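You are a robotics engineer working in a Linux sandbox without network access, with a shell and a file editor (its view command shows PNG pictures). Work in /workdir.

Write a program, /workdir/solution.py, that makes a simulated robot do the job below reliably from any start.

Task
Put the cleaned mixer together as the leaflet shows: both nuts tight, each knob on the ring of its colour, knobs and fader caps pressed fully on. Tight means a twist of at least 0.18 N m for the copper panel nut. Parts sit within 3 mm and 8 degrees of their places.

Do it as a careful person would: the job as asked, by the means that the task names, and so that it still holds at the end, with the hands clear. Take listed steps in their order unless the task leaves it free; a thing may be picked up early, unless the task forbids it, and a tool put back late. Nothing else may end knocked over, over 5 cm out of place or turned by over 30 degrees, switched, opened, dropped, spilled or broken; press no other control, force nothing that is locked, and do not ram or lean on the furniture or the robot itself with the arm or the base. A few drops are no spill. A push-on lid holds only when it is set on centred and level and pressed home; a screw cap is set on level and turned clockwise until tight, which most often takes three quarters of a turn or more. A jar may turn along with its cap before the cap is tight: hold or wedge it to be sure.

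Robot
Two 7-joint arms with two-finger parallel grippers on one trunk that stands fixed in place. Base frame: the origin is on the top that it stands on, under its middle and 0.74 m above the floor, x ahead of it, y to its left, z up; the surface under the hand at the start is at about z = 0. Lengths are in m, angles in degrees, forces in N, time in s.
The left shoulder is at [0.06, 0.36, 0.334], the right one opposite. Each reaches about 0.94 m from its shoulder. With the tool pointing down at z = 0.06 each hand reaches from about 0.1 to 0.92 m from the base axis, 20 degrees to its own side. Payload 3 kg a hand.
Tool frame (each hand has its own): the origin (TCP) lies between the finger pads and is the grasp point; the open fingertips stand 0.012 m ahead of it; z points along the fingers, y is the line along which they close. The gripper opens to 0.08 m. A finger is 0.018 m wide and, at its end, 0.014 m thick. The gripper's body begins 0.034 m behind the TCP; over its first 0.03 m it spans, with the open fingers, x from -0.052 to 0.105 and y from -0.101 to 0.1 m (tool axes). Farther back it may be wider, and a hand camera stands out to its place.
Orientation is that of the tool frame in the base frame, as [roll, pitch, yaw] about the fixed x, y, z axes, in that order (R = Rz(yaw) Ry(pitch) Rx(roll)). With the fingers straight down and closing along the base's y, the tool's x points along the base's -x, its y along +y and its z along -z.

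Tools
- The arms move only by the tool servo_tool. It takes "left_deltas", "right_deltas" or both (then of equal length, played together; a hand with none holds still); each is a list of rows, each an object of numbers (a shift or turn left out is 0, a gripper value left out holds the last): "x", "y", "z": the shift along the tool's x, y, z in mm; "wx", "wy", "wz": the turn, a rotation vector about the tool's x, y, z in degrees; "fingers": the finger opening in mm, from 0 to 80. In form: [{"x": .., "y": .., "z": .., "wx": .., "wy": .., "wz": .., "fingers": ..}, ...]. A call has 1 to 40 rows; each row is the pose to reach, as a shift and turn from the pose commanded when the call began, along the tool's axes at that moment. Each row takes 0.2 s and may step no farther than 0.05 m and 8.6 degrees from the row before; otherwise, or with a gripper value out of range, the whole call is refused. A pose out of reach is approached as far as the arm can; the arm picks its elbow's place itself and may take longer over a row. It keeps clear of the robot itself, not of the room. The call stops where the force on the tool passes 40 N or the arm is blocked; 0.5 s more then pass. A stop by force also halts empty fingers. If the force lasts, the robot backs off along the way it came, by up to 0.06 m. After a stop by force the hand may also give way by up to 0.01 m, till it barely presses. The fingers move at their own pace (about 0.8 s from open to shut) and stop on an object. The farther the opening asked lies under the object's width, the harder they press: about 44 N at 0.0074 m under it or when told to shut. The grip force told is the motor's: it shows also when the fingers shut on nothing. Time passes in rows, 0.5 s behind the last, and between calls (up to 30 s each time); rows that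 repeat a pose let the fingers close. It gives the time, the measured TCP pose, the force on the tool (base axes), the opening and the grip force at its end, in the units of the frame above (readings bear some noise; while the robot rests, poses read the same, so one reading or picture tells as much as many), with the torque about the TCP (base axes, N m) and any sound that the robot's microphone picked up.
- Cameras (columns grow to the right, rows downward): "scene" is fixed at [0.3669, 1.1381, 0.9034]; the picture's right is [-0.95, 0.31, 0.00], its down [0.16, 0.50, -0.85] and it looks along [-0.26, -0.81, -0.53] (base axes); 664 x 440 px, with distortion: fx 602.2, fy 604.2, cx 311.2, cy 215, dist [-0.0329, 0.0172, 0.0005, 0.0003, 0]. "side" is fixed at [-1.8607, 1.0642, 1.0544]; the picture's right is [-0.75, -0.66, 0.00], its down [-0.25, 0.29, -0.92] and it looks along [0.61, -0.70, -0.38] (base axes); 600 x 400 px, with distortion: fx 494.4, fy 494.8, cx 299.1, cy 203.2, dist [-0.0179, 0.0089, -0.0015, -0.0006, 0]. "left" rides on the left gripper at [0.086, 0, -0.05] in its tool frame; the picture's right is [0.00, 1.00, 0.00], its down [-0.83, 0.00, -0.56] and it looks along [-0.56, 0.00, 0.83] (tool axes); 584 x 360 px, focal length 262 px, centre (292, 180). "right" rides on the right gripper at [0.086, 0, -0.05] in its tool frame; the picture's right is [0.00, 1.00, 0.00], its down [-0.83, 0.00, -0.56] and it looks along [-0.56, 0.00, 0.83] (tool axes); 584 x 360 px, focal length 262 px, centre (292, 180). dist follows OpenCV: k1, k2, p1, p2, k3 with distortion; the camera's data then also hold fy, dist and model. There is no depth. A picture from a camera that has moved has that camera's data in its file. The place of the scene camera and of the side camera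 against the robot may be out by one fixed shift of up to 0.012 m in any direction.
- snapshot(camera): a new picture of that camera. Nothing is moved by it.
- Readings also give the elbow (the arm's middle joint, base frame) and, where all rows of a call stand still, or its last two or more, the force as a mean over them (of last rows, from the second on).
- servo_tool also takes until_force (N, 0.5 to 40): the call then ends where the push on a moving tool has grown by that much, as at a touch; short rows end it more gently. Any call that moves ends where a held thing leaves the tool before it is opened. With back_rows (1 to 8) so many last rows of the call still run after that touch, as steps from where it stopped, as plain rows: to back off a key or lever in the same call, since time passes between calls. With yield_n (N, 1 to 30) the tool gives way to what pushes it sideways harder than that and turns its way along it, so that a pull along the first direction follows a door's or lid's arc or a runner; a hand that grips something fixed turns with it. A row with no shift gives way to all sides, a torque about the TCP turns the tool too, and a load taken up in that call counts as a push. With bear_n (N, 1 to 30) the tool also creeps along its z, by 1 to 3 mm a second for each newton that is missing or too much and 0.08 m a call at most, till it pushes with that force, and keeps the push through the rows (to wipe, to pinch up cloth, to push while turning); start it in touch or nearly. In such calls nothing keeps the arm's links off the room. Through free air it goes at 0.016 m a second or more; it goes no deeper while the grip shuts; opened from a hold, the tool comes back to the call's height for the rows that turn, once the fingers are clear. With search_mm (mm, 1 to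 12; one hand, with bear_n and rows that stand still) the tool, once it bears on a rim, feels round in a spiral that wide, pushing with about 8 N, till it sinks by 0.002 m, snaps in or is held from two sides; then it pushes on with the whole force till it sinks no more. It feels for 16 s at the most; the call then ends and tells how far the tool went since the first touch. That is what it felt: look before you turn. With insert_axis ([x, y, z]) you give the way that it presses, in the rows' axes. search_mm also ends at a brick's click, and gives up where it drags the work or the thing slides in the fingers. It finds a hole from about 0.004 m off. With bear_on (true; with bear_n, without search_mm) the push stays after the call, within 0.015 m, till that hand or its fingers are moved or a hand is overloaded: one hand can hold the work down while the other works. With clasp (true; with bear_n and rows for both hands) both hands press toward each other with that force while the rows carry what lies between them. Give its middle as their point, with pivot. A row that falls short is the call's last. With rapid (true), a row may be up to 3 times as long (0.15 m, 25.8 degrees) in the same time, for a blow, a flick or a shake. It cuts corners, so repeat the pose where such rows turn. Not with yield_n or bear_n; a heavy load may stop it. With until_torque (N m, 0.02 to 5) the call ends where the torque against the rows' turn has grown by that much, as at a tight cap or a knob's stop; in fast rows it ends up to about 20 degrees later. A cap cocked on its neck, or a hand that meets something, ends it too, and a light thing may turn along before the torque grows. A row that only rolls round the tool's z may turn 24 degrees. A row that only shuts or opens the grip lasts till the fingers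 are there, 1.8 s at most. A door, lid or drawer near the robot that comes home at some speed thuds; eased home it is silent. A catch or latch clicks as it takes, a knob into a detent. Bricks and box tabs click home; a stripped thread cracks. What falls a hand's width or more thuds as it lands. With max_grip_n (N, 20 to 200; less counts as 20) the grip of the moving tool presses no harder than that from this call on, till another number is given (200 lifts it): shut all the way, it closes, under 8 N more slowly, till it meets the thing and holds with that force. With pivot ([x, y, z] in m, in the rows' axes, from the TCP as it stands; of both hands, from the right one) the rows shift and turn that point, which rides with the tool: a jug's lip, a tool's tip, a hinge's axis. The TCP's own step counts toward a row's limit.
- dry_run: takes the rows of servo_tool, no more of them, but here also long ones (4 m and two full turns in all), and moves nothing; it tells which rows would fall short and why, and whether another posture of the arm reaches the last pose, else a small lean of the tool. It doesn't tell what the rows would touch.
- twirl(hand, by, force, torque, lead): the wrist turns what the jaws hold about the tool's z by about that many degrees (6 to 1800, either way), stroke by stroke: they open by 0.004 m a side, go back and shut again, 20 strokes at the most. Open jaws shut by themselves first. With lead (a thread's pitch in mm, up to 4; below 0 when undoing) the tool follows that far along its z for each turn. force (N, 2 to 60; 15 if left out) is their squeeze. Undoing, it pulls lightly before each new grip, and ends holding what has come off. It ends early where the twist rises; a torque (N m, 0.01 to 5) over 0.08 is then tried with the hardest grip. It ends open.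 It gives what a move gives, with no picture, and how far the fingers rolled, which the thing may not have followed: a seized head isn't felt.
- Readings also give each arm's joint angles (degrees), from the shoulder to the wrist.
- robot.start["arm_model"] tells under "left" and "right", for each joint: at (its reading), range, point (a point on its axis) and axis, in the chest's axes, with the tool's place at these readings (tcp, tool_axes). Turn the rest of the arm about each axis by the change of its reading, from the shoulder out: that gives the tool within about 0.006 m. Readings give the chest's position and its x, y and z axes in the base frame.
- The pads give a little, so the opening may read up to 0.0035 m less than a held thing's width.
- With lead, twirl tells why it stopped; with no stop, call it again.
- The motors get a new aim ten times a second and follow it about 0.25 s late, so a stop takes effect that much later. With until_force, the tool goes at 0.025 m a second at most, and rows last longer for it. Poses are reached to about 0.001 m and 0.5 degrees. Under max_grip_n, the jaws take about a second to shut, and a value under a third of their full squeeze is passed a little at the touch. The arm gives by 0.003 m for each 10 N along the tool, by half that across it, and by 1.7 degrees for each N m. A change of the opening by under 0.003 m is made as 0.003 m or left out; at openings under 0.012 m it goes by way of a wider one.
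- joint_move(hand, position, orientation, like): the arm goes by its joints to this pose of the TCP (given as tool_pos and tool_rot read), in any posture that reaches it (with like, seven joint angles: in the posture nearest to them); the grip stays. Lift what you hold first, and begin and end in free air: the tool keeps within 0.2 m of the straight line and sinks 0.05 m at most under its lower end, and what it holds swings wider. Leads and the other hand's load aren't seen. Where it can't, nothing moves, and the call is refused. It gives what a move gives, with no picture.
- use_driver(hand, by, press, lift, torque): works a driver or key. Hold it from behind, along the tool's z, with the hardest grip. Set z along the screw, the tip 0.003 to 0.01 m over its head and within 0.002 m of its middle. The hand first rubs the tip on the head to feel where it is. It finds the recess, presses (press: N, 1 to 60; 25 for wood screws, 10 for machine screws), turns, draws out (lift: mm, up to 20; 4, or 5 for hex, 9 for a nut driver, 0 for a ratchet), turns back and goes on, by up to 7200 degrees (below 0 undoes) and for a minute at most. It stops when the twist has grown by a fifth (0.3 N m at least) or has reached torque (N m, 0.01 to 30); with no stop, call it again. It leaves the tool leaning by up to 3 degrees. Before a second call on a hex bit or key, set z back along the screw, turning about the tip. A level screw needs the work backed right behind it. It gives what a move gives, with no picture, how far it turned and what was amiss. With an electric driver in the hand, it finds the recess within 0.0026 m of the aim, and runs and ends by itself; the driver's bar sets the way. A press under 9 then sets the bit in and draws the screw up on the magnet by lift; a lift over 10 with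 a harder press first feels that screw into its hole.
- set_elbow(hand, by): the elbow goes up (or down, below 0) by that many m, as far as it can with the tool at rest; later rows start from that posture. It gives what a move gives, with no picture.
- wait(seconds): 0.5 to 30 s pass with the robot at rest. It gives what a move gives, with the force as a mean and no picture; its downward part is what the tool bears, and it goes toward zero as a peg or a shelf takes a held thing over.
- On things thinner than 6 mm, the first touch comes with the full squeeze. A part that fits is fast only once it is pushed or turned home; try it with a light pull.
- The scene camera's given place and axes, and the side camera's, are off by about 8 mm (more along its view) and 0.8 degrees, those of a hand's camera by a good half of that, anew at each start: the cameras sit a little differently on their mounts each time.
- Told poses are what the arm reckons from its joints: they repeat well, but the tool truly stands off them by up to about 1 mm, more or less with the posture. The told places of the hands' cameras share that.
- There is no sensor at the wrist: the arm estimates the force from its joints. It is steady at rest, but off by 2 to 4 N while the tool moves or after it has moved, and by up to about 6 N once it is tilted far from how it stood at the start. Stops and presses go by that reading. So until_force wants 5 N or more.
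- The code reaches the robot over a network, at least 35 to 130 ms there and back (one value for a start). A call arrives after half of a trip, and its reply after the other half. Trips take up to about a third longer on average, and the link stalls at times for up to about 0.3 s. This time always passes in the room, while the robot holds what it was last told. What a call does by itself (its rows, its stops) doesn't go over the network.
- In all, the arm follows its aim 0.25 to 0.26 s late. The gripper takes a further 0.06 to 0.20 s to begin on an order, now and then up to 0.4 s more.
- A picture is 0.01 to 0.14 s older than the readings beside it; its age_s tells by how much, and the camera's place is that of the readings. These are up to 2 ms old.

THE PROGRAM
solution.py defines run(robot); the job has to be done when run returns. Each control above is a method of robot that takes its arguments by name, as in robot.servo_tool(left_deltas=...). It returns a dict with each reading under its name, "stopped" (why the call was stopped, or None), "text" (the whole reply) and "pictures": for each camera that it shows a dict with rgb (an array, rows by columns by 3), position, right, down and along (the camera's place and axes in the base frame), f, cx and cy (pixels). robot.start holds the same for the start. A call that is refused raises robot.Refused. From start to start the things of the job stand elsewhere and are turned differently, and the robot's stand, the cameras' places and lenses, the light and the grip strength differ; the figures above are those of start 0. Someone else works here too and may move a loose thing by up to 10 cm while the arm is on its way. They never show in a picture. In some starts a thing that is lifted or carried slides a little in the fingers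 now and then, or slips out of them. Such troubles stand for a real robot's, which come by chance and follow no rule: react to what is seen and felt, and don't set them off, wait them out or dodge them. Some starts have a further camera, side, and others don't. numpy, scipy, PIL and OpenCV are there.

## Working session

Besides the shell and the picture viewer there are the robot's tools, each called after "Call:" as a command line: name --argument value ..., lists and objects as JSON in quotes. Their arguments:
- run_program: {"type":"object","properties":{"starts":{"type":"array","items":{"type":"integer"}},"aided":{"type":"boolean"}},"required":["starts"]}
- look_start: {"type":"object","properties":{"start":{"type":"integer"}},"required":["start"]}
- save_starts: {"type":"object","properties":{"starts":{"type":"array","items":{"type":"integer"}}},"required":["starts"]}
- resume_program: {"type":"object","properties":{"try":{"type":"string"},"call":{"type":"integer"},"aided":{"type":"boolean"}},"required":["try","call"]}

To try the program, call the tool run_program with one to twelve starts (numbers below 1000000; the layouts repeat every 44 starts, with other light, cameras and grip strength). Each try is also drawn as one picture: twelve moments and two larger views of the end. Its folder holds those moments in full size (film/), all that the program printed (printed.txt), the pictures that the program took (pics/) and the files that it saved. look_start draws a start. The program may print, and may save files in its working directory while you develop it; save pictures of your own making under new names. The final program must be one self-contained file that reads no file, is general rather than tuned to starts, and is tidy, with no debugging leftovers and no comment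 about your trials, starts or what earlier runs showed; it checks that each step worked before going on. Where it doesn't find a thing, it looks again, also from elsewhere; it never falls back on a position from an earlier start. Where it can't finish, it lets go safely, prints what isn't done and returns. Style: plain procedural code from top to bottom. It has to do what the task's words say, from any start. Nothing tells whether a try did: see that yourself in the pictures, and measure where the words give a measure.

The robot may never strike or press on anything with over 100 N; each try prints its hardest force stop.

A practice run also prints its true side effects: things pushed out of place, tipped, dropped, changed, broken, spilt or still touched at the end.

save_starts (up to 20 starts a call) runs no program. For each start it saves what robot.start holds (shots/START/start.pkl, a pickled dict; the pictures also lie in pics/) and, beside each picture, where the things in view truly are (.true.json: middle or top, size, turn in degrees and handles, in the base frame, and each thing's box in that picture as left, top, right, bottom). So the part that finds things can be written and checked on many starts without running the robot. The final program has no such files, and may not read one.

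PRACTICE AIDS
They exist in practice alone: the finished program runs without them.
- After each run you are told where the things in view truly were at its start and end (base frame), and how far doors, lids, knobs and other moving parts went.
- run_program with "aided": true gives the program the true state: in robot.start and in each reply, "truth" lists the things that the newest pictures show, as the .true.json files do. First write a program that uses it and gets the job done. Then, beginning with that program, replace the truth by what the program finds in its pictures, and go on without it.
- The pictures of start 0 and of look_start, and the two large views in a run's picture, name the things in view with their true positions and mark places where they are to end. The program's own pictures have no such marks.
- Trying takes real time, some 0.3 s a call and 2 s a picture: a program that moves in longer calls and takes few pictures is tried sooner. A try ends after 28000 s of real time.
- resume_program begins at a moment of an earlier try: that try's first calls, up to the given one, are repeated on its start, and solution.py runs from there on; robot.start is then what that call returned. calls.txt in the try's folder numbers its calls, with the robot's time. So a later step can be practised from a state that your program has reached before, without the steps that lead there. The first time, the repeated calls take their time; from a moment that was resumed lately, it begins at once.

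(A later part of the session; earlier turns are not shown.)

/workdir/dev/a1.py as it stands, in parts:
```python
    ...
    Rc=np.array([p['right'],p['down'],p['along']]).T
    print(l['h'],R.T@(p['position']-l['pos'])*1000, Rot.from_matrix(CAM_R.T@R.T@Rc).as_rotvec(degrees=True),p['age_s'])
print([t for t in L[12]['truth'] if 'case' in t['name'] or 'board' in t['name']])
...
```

View /tmp/a.png

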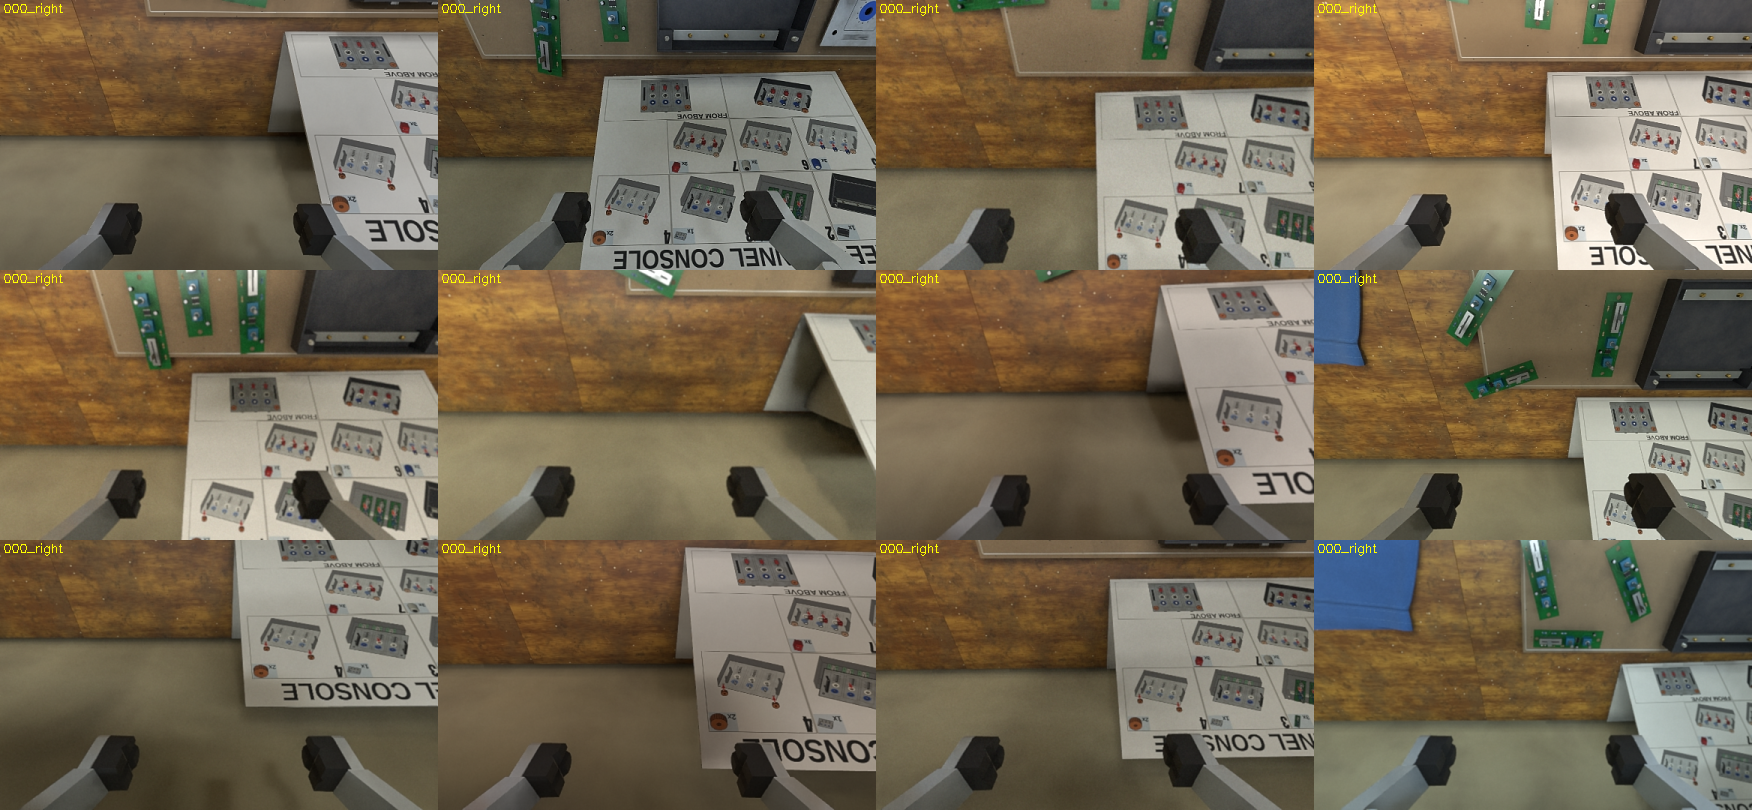

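```bash
cd /workdir; cat > dev/tools.py <<'E'
import pickle,numpy as np,cv2,json
from scipy.spatial.transform import Rotation as Rot
from scipy.optimize import least_squares
np.set_printoptions(precision=2,suppress=True,linewidth=170)
def campose(pic,cal=np.zeros(6)):
    R=np.array([pic['right'],pic['down'],pic['along']],float).T
    u,_,vt=np.linalg.svd(R); R=u@vt
    return np.array(pic['position'])+R@cal[:3], R@Rot.from_rotvec(cal[3:6]).as_matrix()
def proj(pic,cal,P):
    p,R=campose(pic,cal); q=(np.asarray(P)-p)@R
    return q[...,:2]/q[...,2:]*pic['f']+[pic['cx']-0.5,pic['cy']-0.5]
def back(pic,cal,uv,z):
    p,R=campose(pic,cal); uv=np.atleast_2d(uv)
    d=np.c_[(uv-[pic['cx']-0.5,pic['cy']-0.5])/pic['f'],np.ones(len(uv))]@R.T
    return p+d*((z-p[2])/d[:,2])[:,None]
def rect(pic,cal,o,ex,ey,nx,ny,res):
    u,v=np.meshgrid((np.arange(nx)-(nx-1)/2)*res,(np.arange(ny)-(ny-1)/2)*res)
    P=np.array(o)+u[...,None]*np.array(ex)+v[...,None]*np.array(ey)
    uv=proj(pic,cal,P).astype(np.float32)
    return cv2.remap(pic['rgb'],uv[...,0],uv[...,1],cv2.INTER_CUBIC)
def grid(im,res,step=0.01):
    im=im.copy(); ny,nx=im.shape[:2]; o=im.copy()
    for k in range(-40,41):
        x=(nx-1)/2+k*step/res; y=(ny-1)/2+k*step/res
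        if 0<=x<nx: cv2.line(o,(int(round(x)),0),(int(round(x)),ny),(255,255,0),1); cv2.putText(im,str(int(round(k*step*1000))),(int(x)+1,10),0,0.35,(255,255,0))
        if 0<=y<ny: cv2.line(o,(0,int(round(y))),(nx,int(round(y))),(255,255,0),1); cv2.putText(im,str(int(round(k*step*1000))),(0,int(y)-1),0,0.35,(255,255,0))
    return cv2.addWeighted(im,0.75,o,0.25,0)
def save(f,im): cv2.imwrite(f,np.ascontiguousarray(im[...,::-1]))
E
cat > dev/a2.py <<'E'
exec(open('dev/tools.py').read())
L=pickle.load(open('runs/004_start0/log.pkl','rb'))
V=[l['pic'] for l in L if l['tag']=='panel']
z0=0.027
feat=[(0.41+x,0.21+y) for x in (0.038,0.003) for y in (-0.055,0,0.055)]
cal=np.zeros(6); X=np.array([(a,b,z0) for a,b in feat])
for it in range(4):
    obs=[]
    for k,pic in enumerate(V):
        for j in range(6):
            res=0.0002
            im=rect(pic,cal,X[j],(1,0,0),(0,1,0),201,201,res).astype(float)
            if j<3: s=(im[...,2]-im[...,0])/(im.sum(2)+30); m=s>0.5*(np.percentile(s,85)+np.percentile(s,10))
            else:
                s=im.mean(2); m=s<0.5*(np.percentile(s,1)+np.percentile(s,85))
            n,lab,st,ce=cv2.connectedComponentsWithStats(m.astype(np.uint8))
            c=[i for i in range(1,n) if st[i,4]>600]
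            if not c: continue
            i=min(c,key=lambda i:np.hypot(*(ce[i]-100)))
            cs,_=cv2.findContours((lab==i).astype(np.uint8),cv2.RETR_EXTERNAL,cv2.CHAIN_APPROX_NONE)
            (cx,cy),(a,b),_=cv2.fitEllipse(cs[0])
            if abs(a/b-1)>0.1: continue
            P=X[j]+[(cx-100)*res,(cy-100)*res,0]
            obs.append((k,j,proj(pic,cal,P),(a+b)/2*res))
    def f(x):
        c=x[:6];XX=np.c_[x[6:18].reshape(6,2),np.full(6,x[18])]
        return np.concatenate([proj(V[k],c,XX[j])-uv for k,j,uv,_ in obs])
    s=least_squares(f,np.r_[cal,X[:,:2].ravel(),X[0,2]],loss='soft_l1')
    cal=s.x[:6];X=np.c_[s.x[6:18].reshape(6,2),np.full(6,s.x[18])]
    print(len(obs),cal[:3]*1000,np.degrees(cal[3:]),s.fun.std())
print((X-[0.41,0.21,0])*1000)
r=s.fun.reshape(-1,2)
for k in range(len(V)): print(k,np.array([r[i] for i,o in enumerate(obs) if o[0]==k]).mean(0),np.array([r[i] for i,o in enumerate(obs) if o[0]==k]).std(0))
print([np.mean([o[3] for o in obs if o[1]==j])*1000 for j in range(6)])
np.save('dev/cal_left0.npy',cal)
o=[0.41+ (X[:,0].mean()-0.41)*0,X[:,1].mean(),X[0,2]]
ims=np.array([rect(p,cal,o,(0,-1,0),(-1,0,0),1200,1000,0.0002) for p in V])
save('/tmp/a.png',grid(np.median(ims,0).astype(np.uint8),0.0002))
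E
python3 dev/a2.py
```

```text
65 [-7.68 -1.81 -5.4 ] [0.18 0.48 0.11] 0.09198230068615465
65 [-7.67 -1.81 -5.41] [0.18 0.48 0.1 ] 0.09121681146069463
65 [-7.67 -1.82 -5.4 ] [0.18 0.48 0.1 ] 0.09127782938307752
65 [-7.67 -1.82 -5.4 ] [0.18 0.48 0.1 ] 0.09106037893043721
[[ 38.61 -54.97  26.66]
 [ 38.6    0.18  26.66]
 [ 38.58  55.33  26.66]
 [  3.5  -54.96  26.66]
 [  3.48   0.19  26.66]
 [  3.47  55.31  26.66]]
0 [0.03 0.01] [0.02 0.02]
1 [ 0.12 -0.06] [0.06 0.02]
2 [0.08 0.09] [0.01 0.03]
3 [-0.07  0.07] [0.01 0.03]
4 [0.08 0.04] [0.04 0.02]
5 [-0.19 -0.11] [0.02 0.01]
6 [0.01 0.03] [0.01 0.02]
7 [-0.07  0.01] [0.02 0.02]
8 [-0.07  0.09] [0.04 0.04]
9 [ 0.13 -0.17] [0.02 0.06]
10 [-0.03  0.01] [0.03 0.04]
[np.float64(24.382676211270425), np.float64(24.394765957919038), np.float64(24.42238145308061), np.float64(9.232993888854981), np.float64(9.254217182506215), np.float64(9.330477870594372)]
```

View /tmp/a.png

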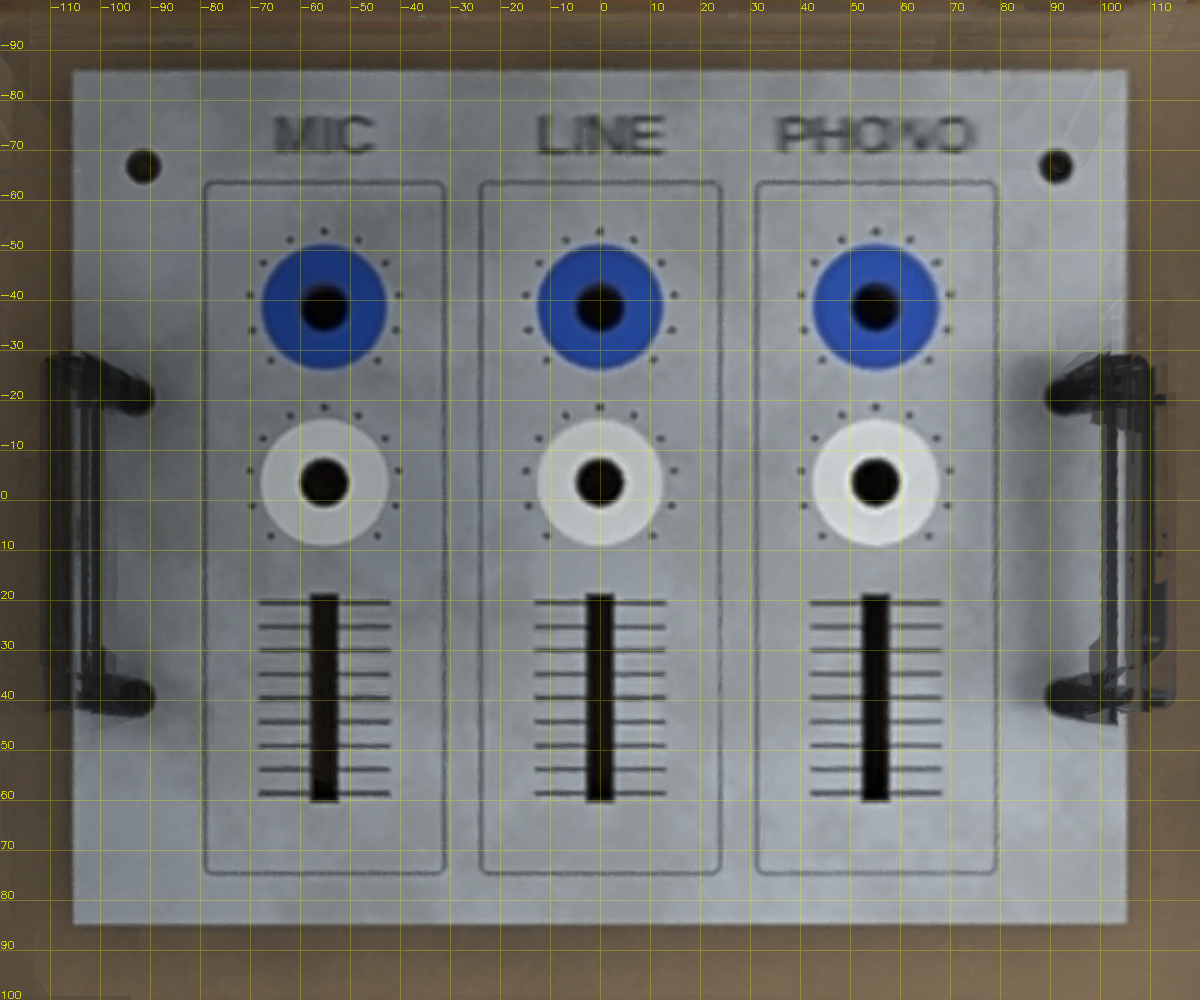

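```bash
cd /workdir; cat > dev/a3.py <<'E'
exec(open('dev/tools.py').read())
L=pickle.load(open('runs/004_start0/log.pkl','rb'))
V=[l['pic'] for l in L if l['tag']=='case' and l['h']=='left']
cal=np.load('dev/cal_left0.npy')
def sweep(V,cal,o,w,h,zs,name):
    sc=[]
    for z in zs:
        ims=np.array([rect(p,cal,[o[0],o[1],z],(0,-1,0),(-1,0,0),int(w/0.0004),int(h/0.0004),0.0004).astype(np.float32).mean(2) for p in V])
        ims=(ims-ims.mean((1,2),keepdims=True))/(ims.std((1,2),keepdims=True)+2)
        sc.append(np.median(np.abs(ims-np.median(ims,0)).mean((1,2))))
    print(name,zs[np.argmin(sc)],min(sc))
zs=np.arange(0.01,0.07,0.00025)
for o,w,h,n in [((0.345,-0.02),0.03,0.02,'near rail'),((0.345,0.025),0.02,0.02,'near rail end'),((0.475,-0.02),0.03,0.02,'far rail'),((0.41,0.055),0.016,0.03,'wall'),((0.41,-0.155),0.016,0.03,'wall'),((0.476,0.041),0.02,0.02,'stud')]:
    sweep(V,cal,o,w,h,zs,n)
out=[]
for z in (0.025,0.047):
    ims=np.array([rect(p,cal,[0.41,-0.05,z],(0,-1,0),(-1,0,0),960,800,0.00025) for p in V])
    out.append(grid(np.clip(np.median(ims,0)*1.6,0,255).astype(np.uint8),0.00025))
save('/tmp/a.png',np.hstack(out))
E
python3 dev/a3.py
```

```text
near rail 0.03025000000000002 0.08006283
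near rail end 0.02950000000000002 0.08280814
far rail 0.025500000000000016 0.15865609
wall 0.05150000000000004 0.1252522
wall 0.05150000000000004 0.0995341
stud 0.05200000000000004 0.18969317
```

View /tmp/a.png

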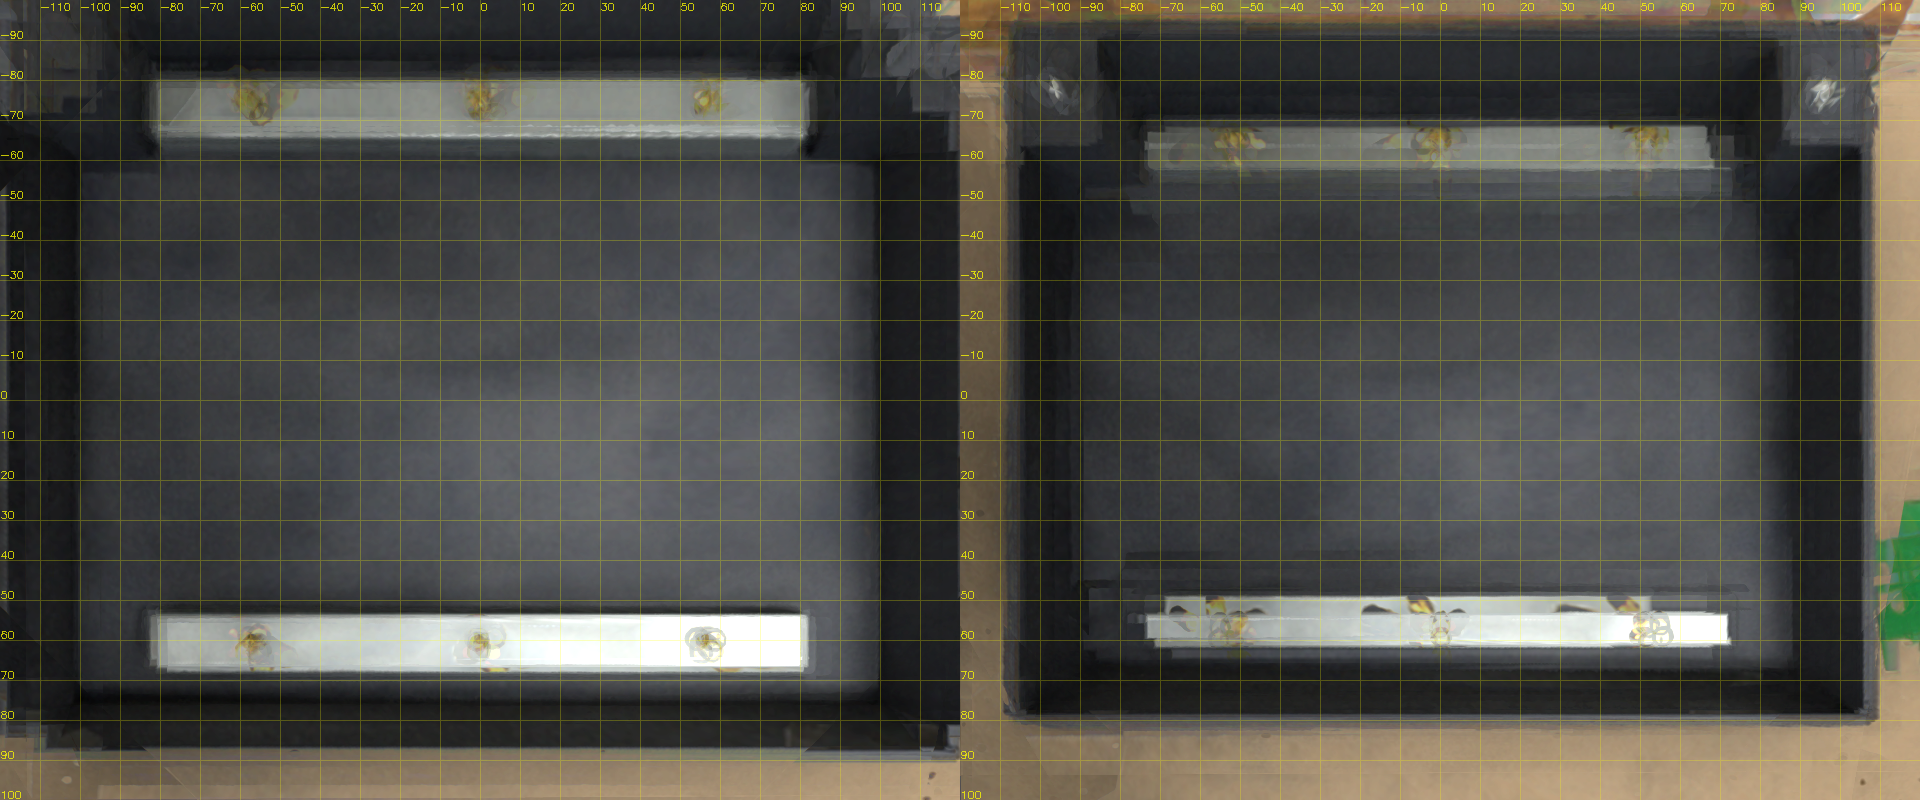

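```bash
cd /workdir; cat > dev/a3.py <<'E'
exec(open('dev/tools.py').read())
L=pickle.load(open('runs/004_start0/log.pkl','rb'))
V=[l['pic'] for l in L if l['tag']=='case' and l['h']=='left']
cal=np.load('dev/cal_left0.npy')
out=[]
for z in (0.0297,0.0517):
    ims=np.array([rect(p,cal,[0.4155,-0.0498,z],(0,-1,0),(-1,0,0),960,800,0.00025) for p in V])
    out.append(grid(np.clip(np.median(ims,0)*1.3,0,255).astype(np.uint8),0.00025))
A=np.hstack(out)
# side views of pin / stud on vertical planes
row=[]
for o in ([0.3505,-0.0498,0.0297],[0.4815,0.0412,0.0517]):
    for k in (1,4,7,3):
        p,R=campose(V[k],cal); d=np.array(o)-p; d[2]=0; d/=np.linalg.norm(d); ex=np.cross(d,[0,0,1])
        row.append(grid(rect(V[k],cal,o,ex,(0,0,-1),240,300,0.0001),0.0001,0.005))
save('/tmp/a.png',np.vstack([A,np.hstack(row)]))
E
python3 dev/a3.py
```

```text
(no output)
```

View /tmp/a.png

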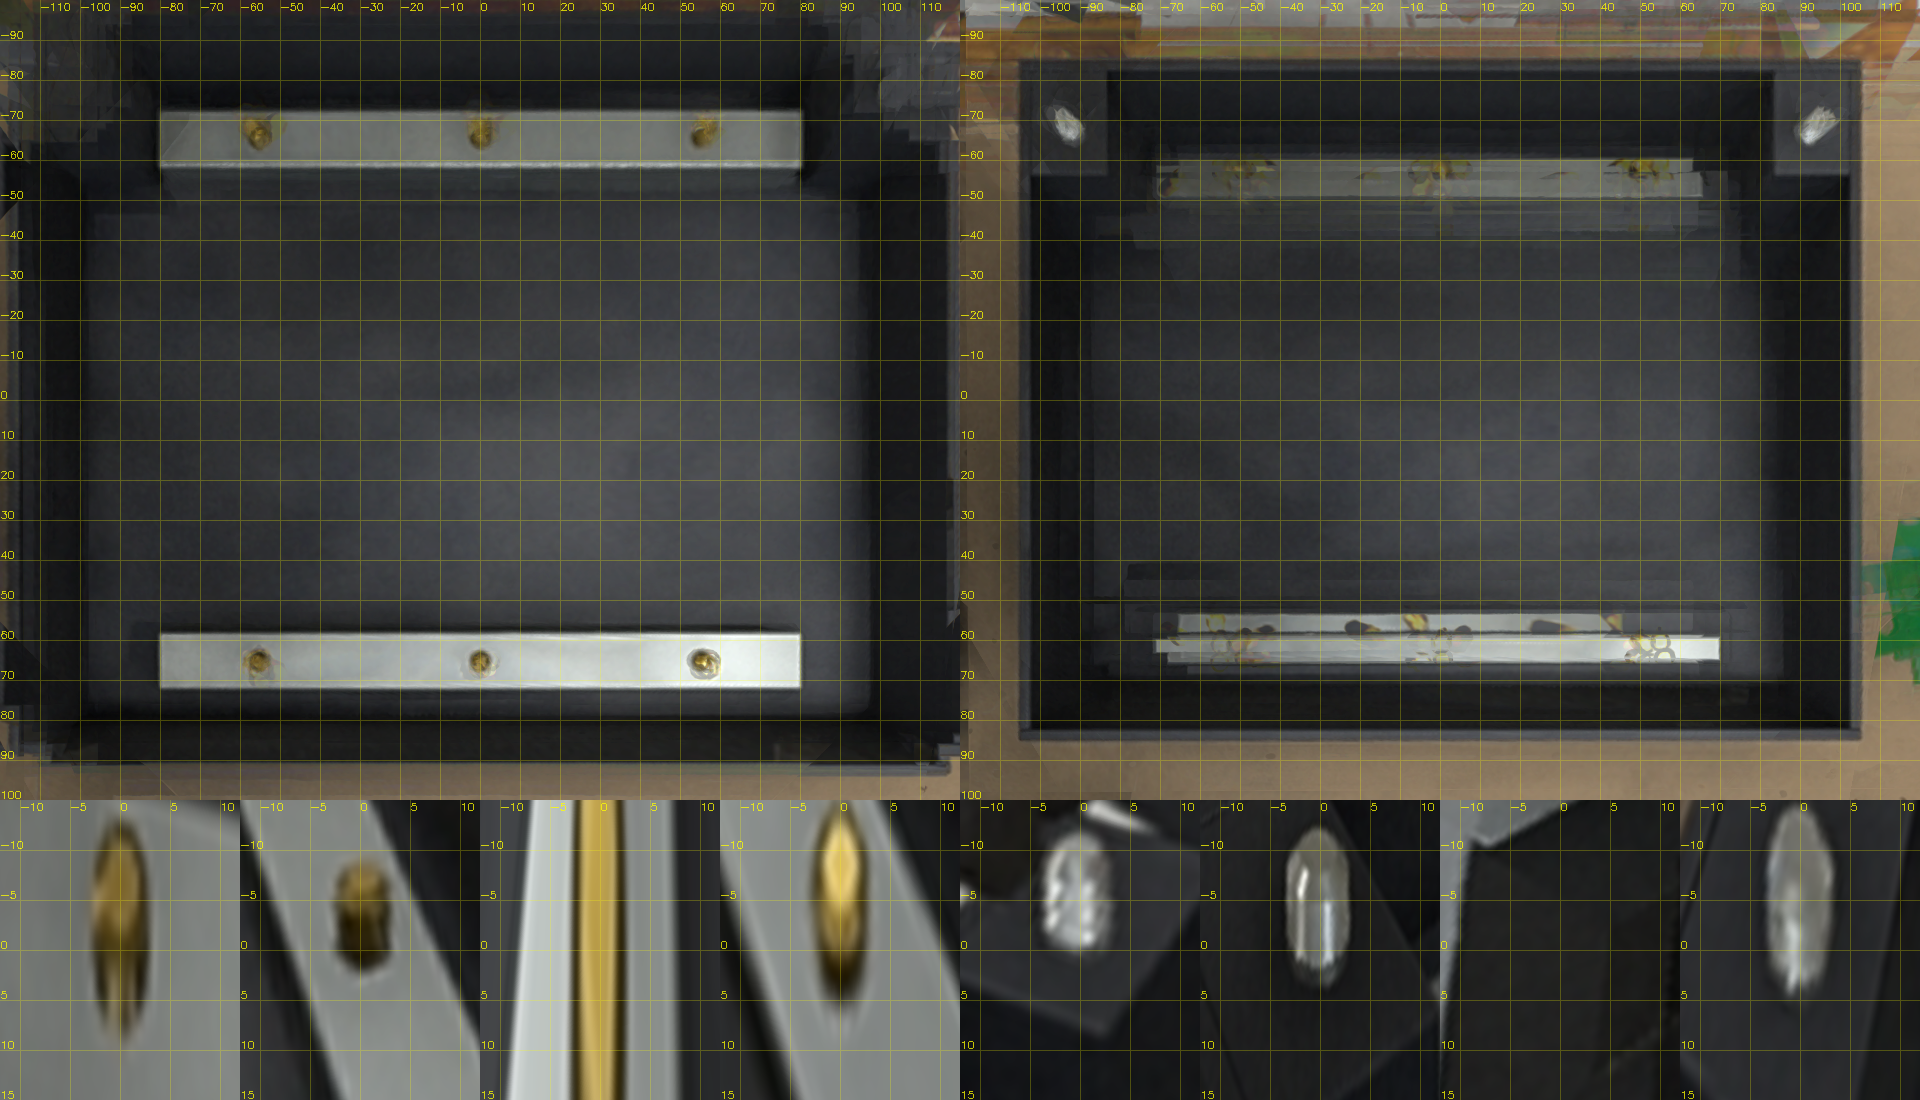

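```bash
cd /workdir; cat > dev/geo.py <<'E'
import numpy as np
import cv2
from scipy.optimize import least_squares
from scipy.spatial.transform import Rotation

MM = 0.001
HANDS = ('left', 'right')

# ---------------------------------------------------------------- poses


def pose(xyz=(0, 0, 0), rot=None):
    T = np.eye(4)
    T[:3, 3] = xyz
    if rot is not None:
        T[:3, :3] = rot
    return T


def turn(axis, degrees):
    return Rotation.from_euler(axis, degrees, degrees=True).as_matrix()


def nudge(six):
    return pose(six[:3], Rotation.from_rotvec(six[3:6]).as_matrix())


def inv(T):
    return pose(-T[:3, :3].T @ T[:3, 3], T[:3, :3].T)


def apply(T, points):
    return np.asarray(points) @ T[:3, :3].T + T[:3, 3]


def unit(v):
    v = np.asarray(v, float)
    return v / np.maximum(np.linalg.norm(v, axis=-1, keepdims=True), 1e-12)


def yaw_of(T):
    return np.degrees(np.arctan2(T[1, 0], T[0, 0]))


def tilt_of(T):
    return np.degrees(np.arccos(np.clip(T[2, 2], -1, 1)))


def wrap(degrees, period=360):
    return (degrees + period / 2) % period - period / 2


def gap(A, B):
    """Distance (m) and angle (degrees) between two poses."""
    D = inv(A) @ B
    return np.linalg.norm(D[:3, 3]), np.degrees(Rotation.from_matrix(D[:3, :3]).magnitude())
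E
cat > dev/a4.py <<'E'
exec(open('dev/tools.py').read())
L=pickle.load(open('runs/004_start0/log.pkl','rb'))
def rect_edges(cx,cy,hx,hy,z,step=0.004,skip=None):
    P=[];N=[]
    for s in (-1,1):
        for t in np.arange(-hy+0.003,hy-0.0029,step): P.append((cx+s*hx,cy+t,z));N.append((s,0,0))
        for t in np.linspace(-hx+0.003,hx-0.003,max(3,int(2*hx/step))): P.append((cx+t,cy+s*hy,z));N.append((0,s,0))
    return np.array(P),np.array(N,float)
P,N=[np.vstack(a) for a in zip(rect_edges(0.065,0,0.007,0.08,0),rect_edges(-0.065,0,0.007,0.08,0))]
def hits(pic,cal,Pw,Nw,ch,reach):
    uv=proj(pic,cal,Pw); T=np.cross(Nw,[0,0,1]); t=proj(pic,cal,Pw+T*1e-4)-uv; n=np.c_[t[:,1],-t[:,0]]; n/=np.linalg.norm(n,axis=1)[:,None]
    n*=np.sign(((proj(pic,cal,Pw+Nw*1e-4)-uv)*n).sum(1))[:,None]
    s=np.arange(-reach-1,reach+1.01,0.5)
    g=(uv[:,None]+n[:,None]*s[None,:,None]).astype(np.float32)
    pr=cv2.remap(ch,g[...,0],g[...,1],cv2.INTER_LINEAR,borderMode=cv2.BORDER_CONSTANT,borderValue=np.nan)
    d=pr[:,:-2]-pr[:,2:]; d=np.nan_to_num(d); k=np.argmax(d[:,1:-1],1)+1; i=np.arange(len(k))
    a,b,c=d[i,k-1],d[i,k],d[i,k+1]; off=np.clip(0.5*(a-c)/np.minimum(a-2*b+c,-1e-6),-1,1)
    return uv+n*(s[k+1]+off*0.5)[:,None],n,b
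for h in ('left','right'):
    V=[l['pic'] for l in L if l['tag']=='case' and l['h']==h]
    x=np.r_[np.zeros(6),0.415,-0.05,0.03,0,0]
    if h=='left': x[:6]=np.load('dev/cal_left0.npy')
    def W(x): R=Rot.from_rotvec([0,0,x[9]]).as_matrix(); return P@R.T+x[6:9],N@R.T
    for reach in (12,8,5,3,2,2):
        obs=[]
        for p in V:
            ch=cv2.GaussianBlur(p['rgb'].astype(np.float32).mean(2),(0,0),0.7)
            q,n,b=hits(p,x[:6],*W(x),ch,reach); ok=b>12
            obs.append((p,q[ok],n[ok],ok))
        f=lambda x:np.concatenate([((proj(p,x[:6],W(x)[0][ok])-q)*n).sum(1)+x[10] for p,q,n,ok in obs])
        s=least_squares(f,x,loss='cauchy',f_scale=reach/6,x_scale=[1e-3]*10+[0.3]); x=s.x
    print(h,x[:3]*1000,np.degrees(x[3:6]),x[6:9]*1000,np.degrees(x[9]),x[10],np.median(abs(s.fun)),len(s.fun))
    if h=='right': np.save('dev/cal_right0.npy',x[:6]); cal=x[:6]
V=[l['pic'] for l in L if l['tag']=='card']
R=Rot.from_euler('z',10,degrees=True).as_matrix()
out=[]
for z in (0.0136,0.022,0.026,0.05):
    ims=np.array([rect(p,cal,[0.371,-0.255,z],R[:,1],R[:,0],1280,400,0.000125) for p in V])
    out.append(grid(np.clip(np.median(ims,0)*1.3,0,255).astype(np.uint8),0.000125,0.005))
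save('/tmp/a.png',np.vstack(out))
E
python3 dev/a4.py
```

```text
left [-7.15 -1.76 -4.66] [0.24 0.37 0.38] [415.44 -49.84  29.5 ] -0.29062627930362356 -0.024750914754274822 0.20752479100770524 1806
right [ 2.66 -2.12 -1.7 ] [ 0.17 -0.36  0.69] [414.91 -49.65  30.25] -1.0598931413710262 -0.0565358669567385 0.18223339257308985 1666
```

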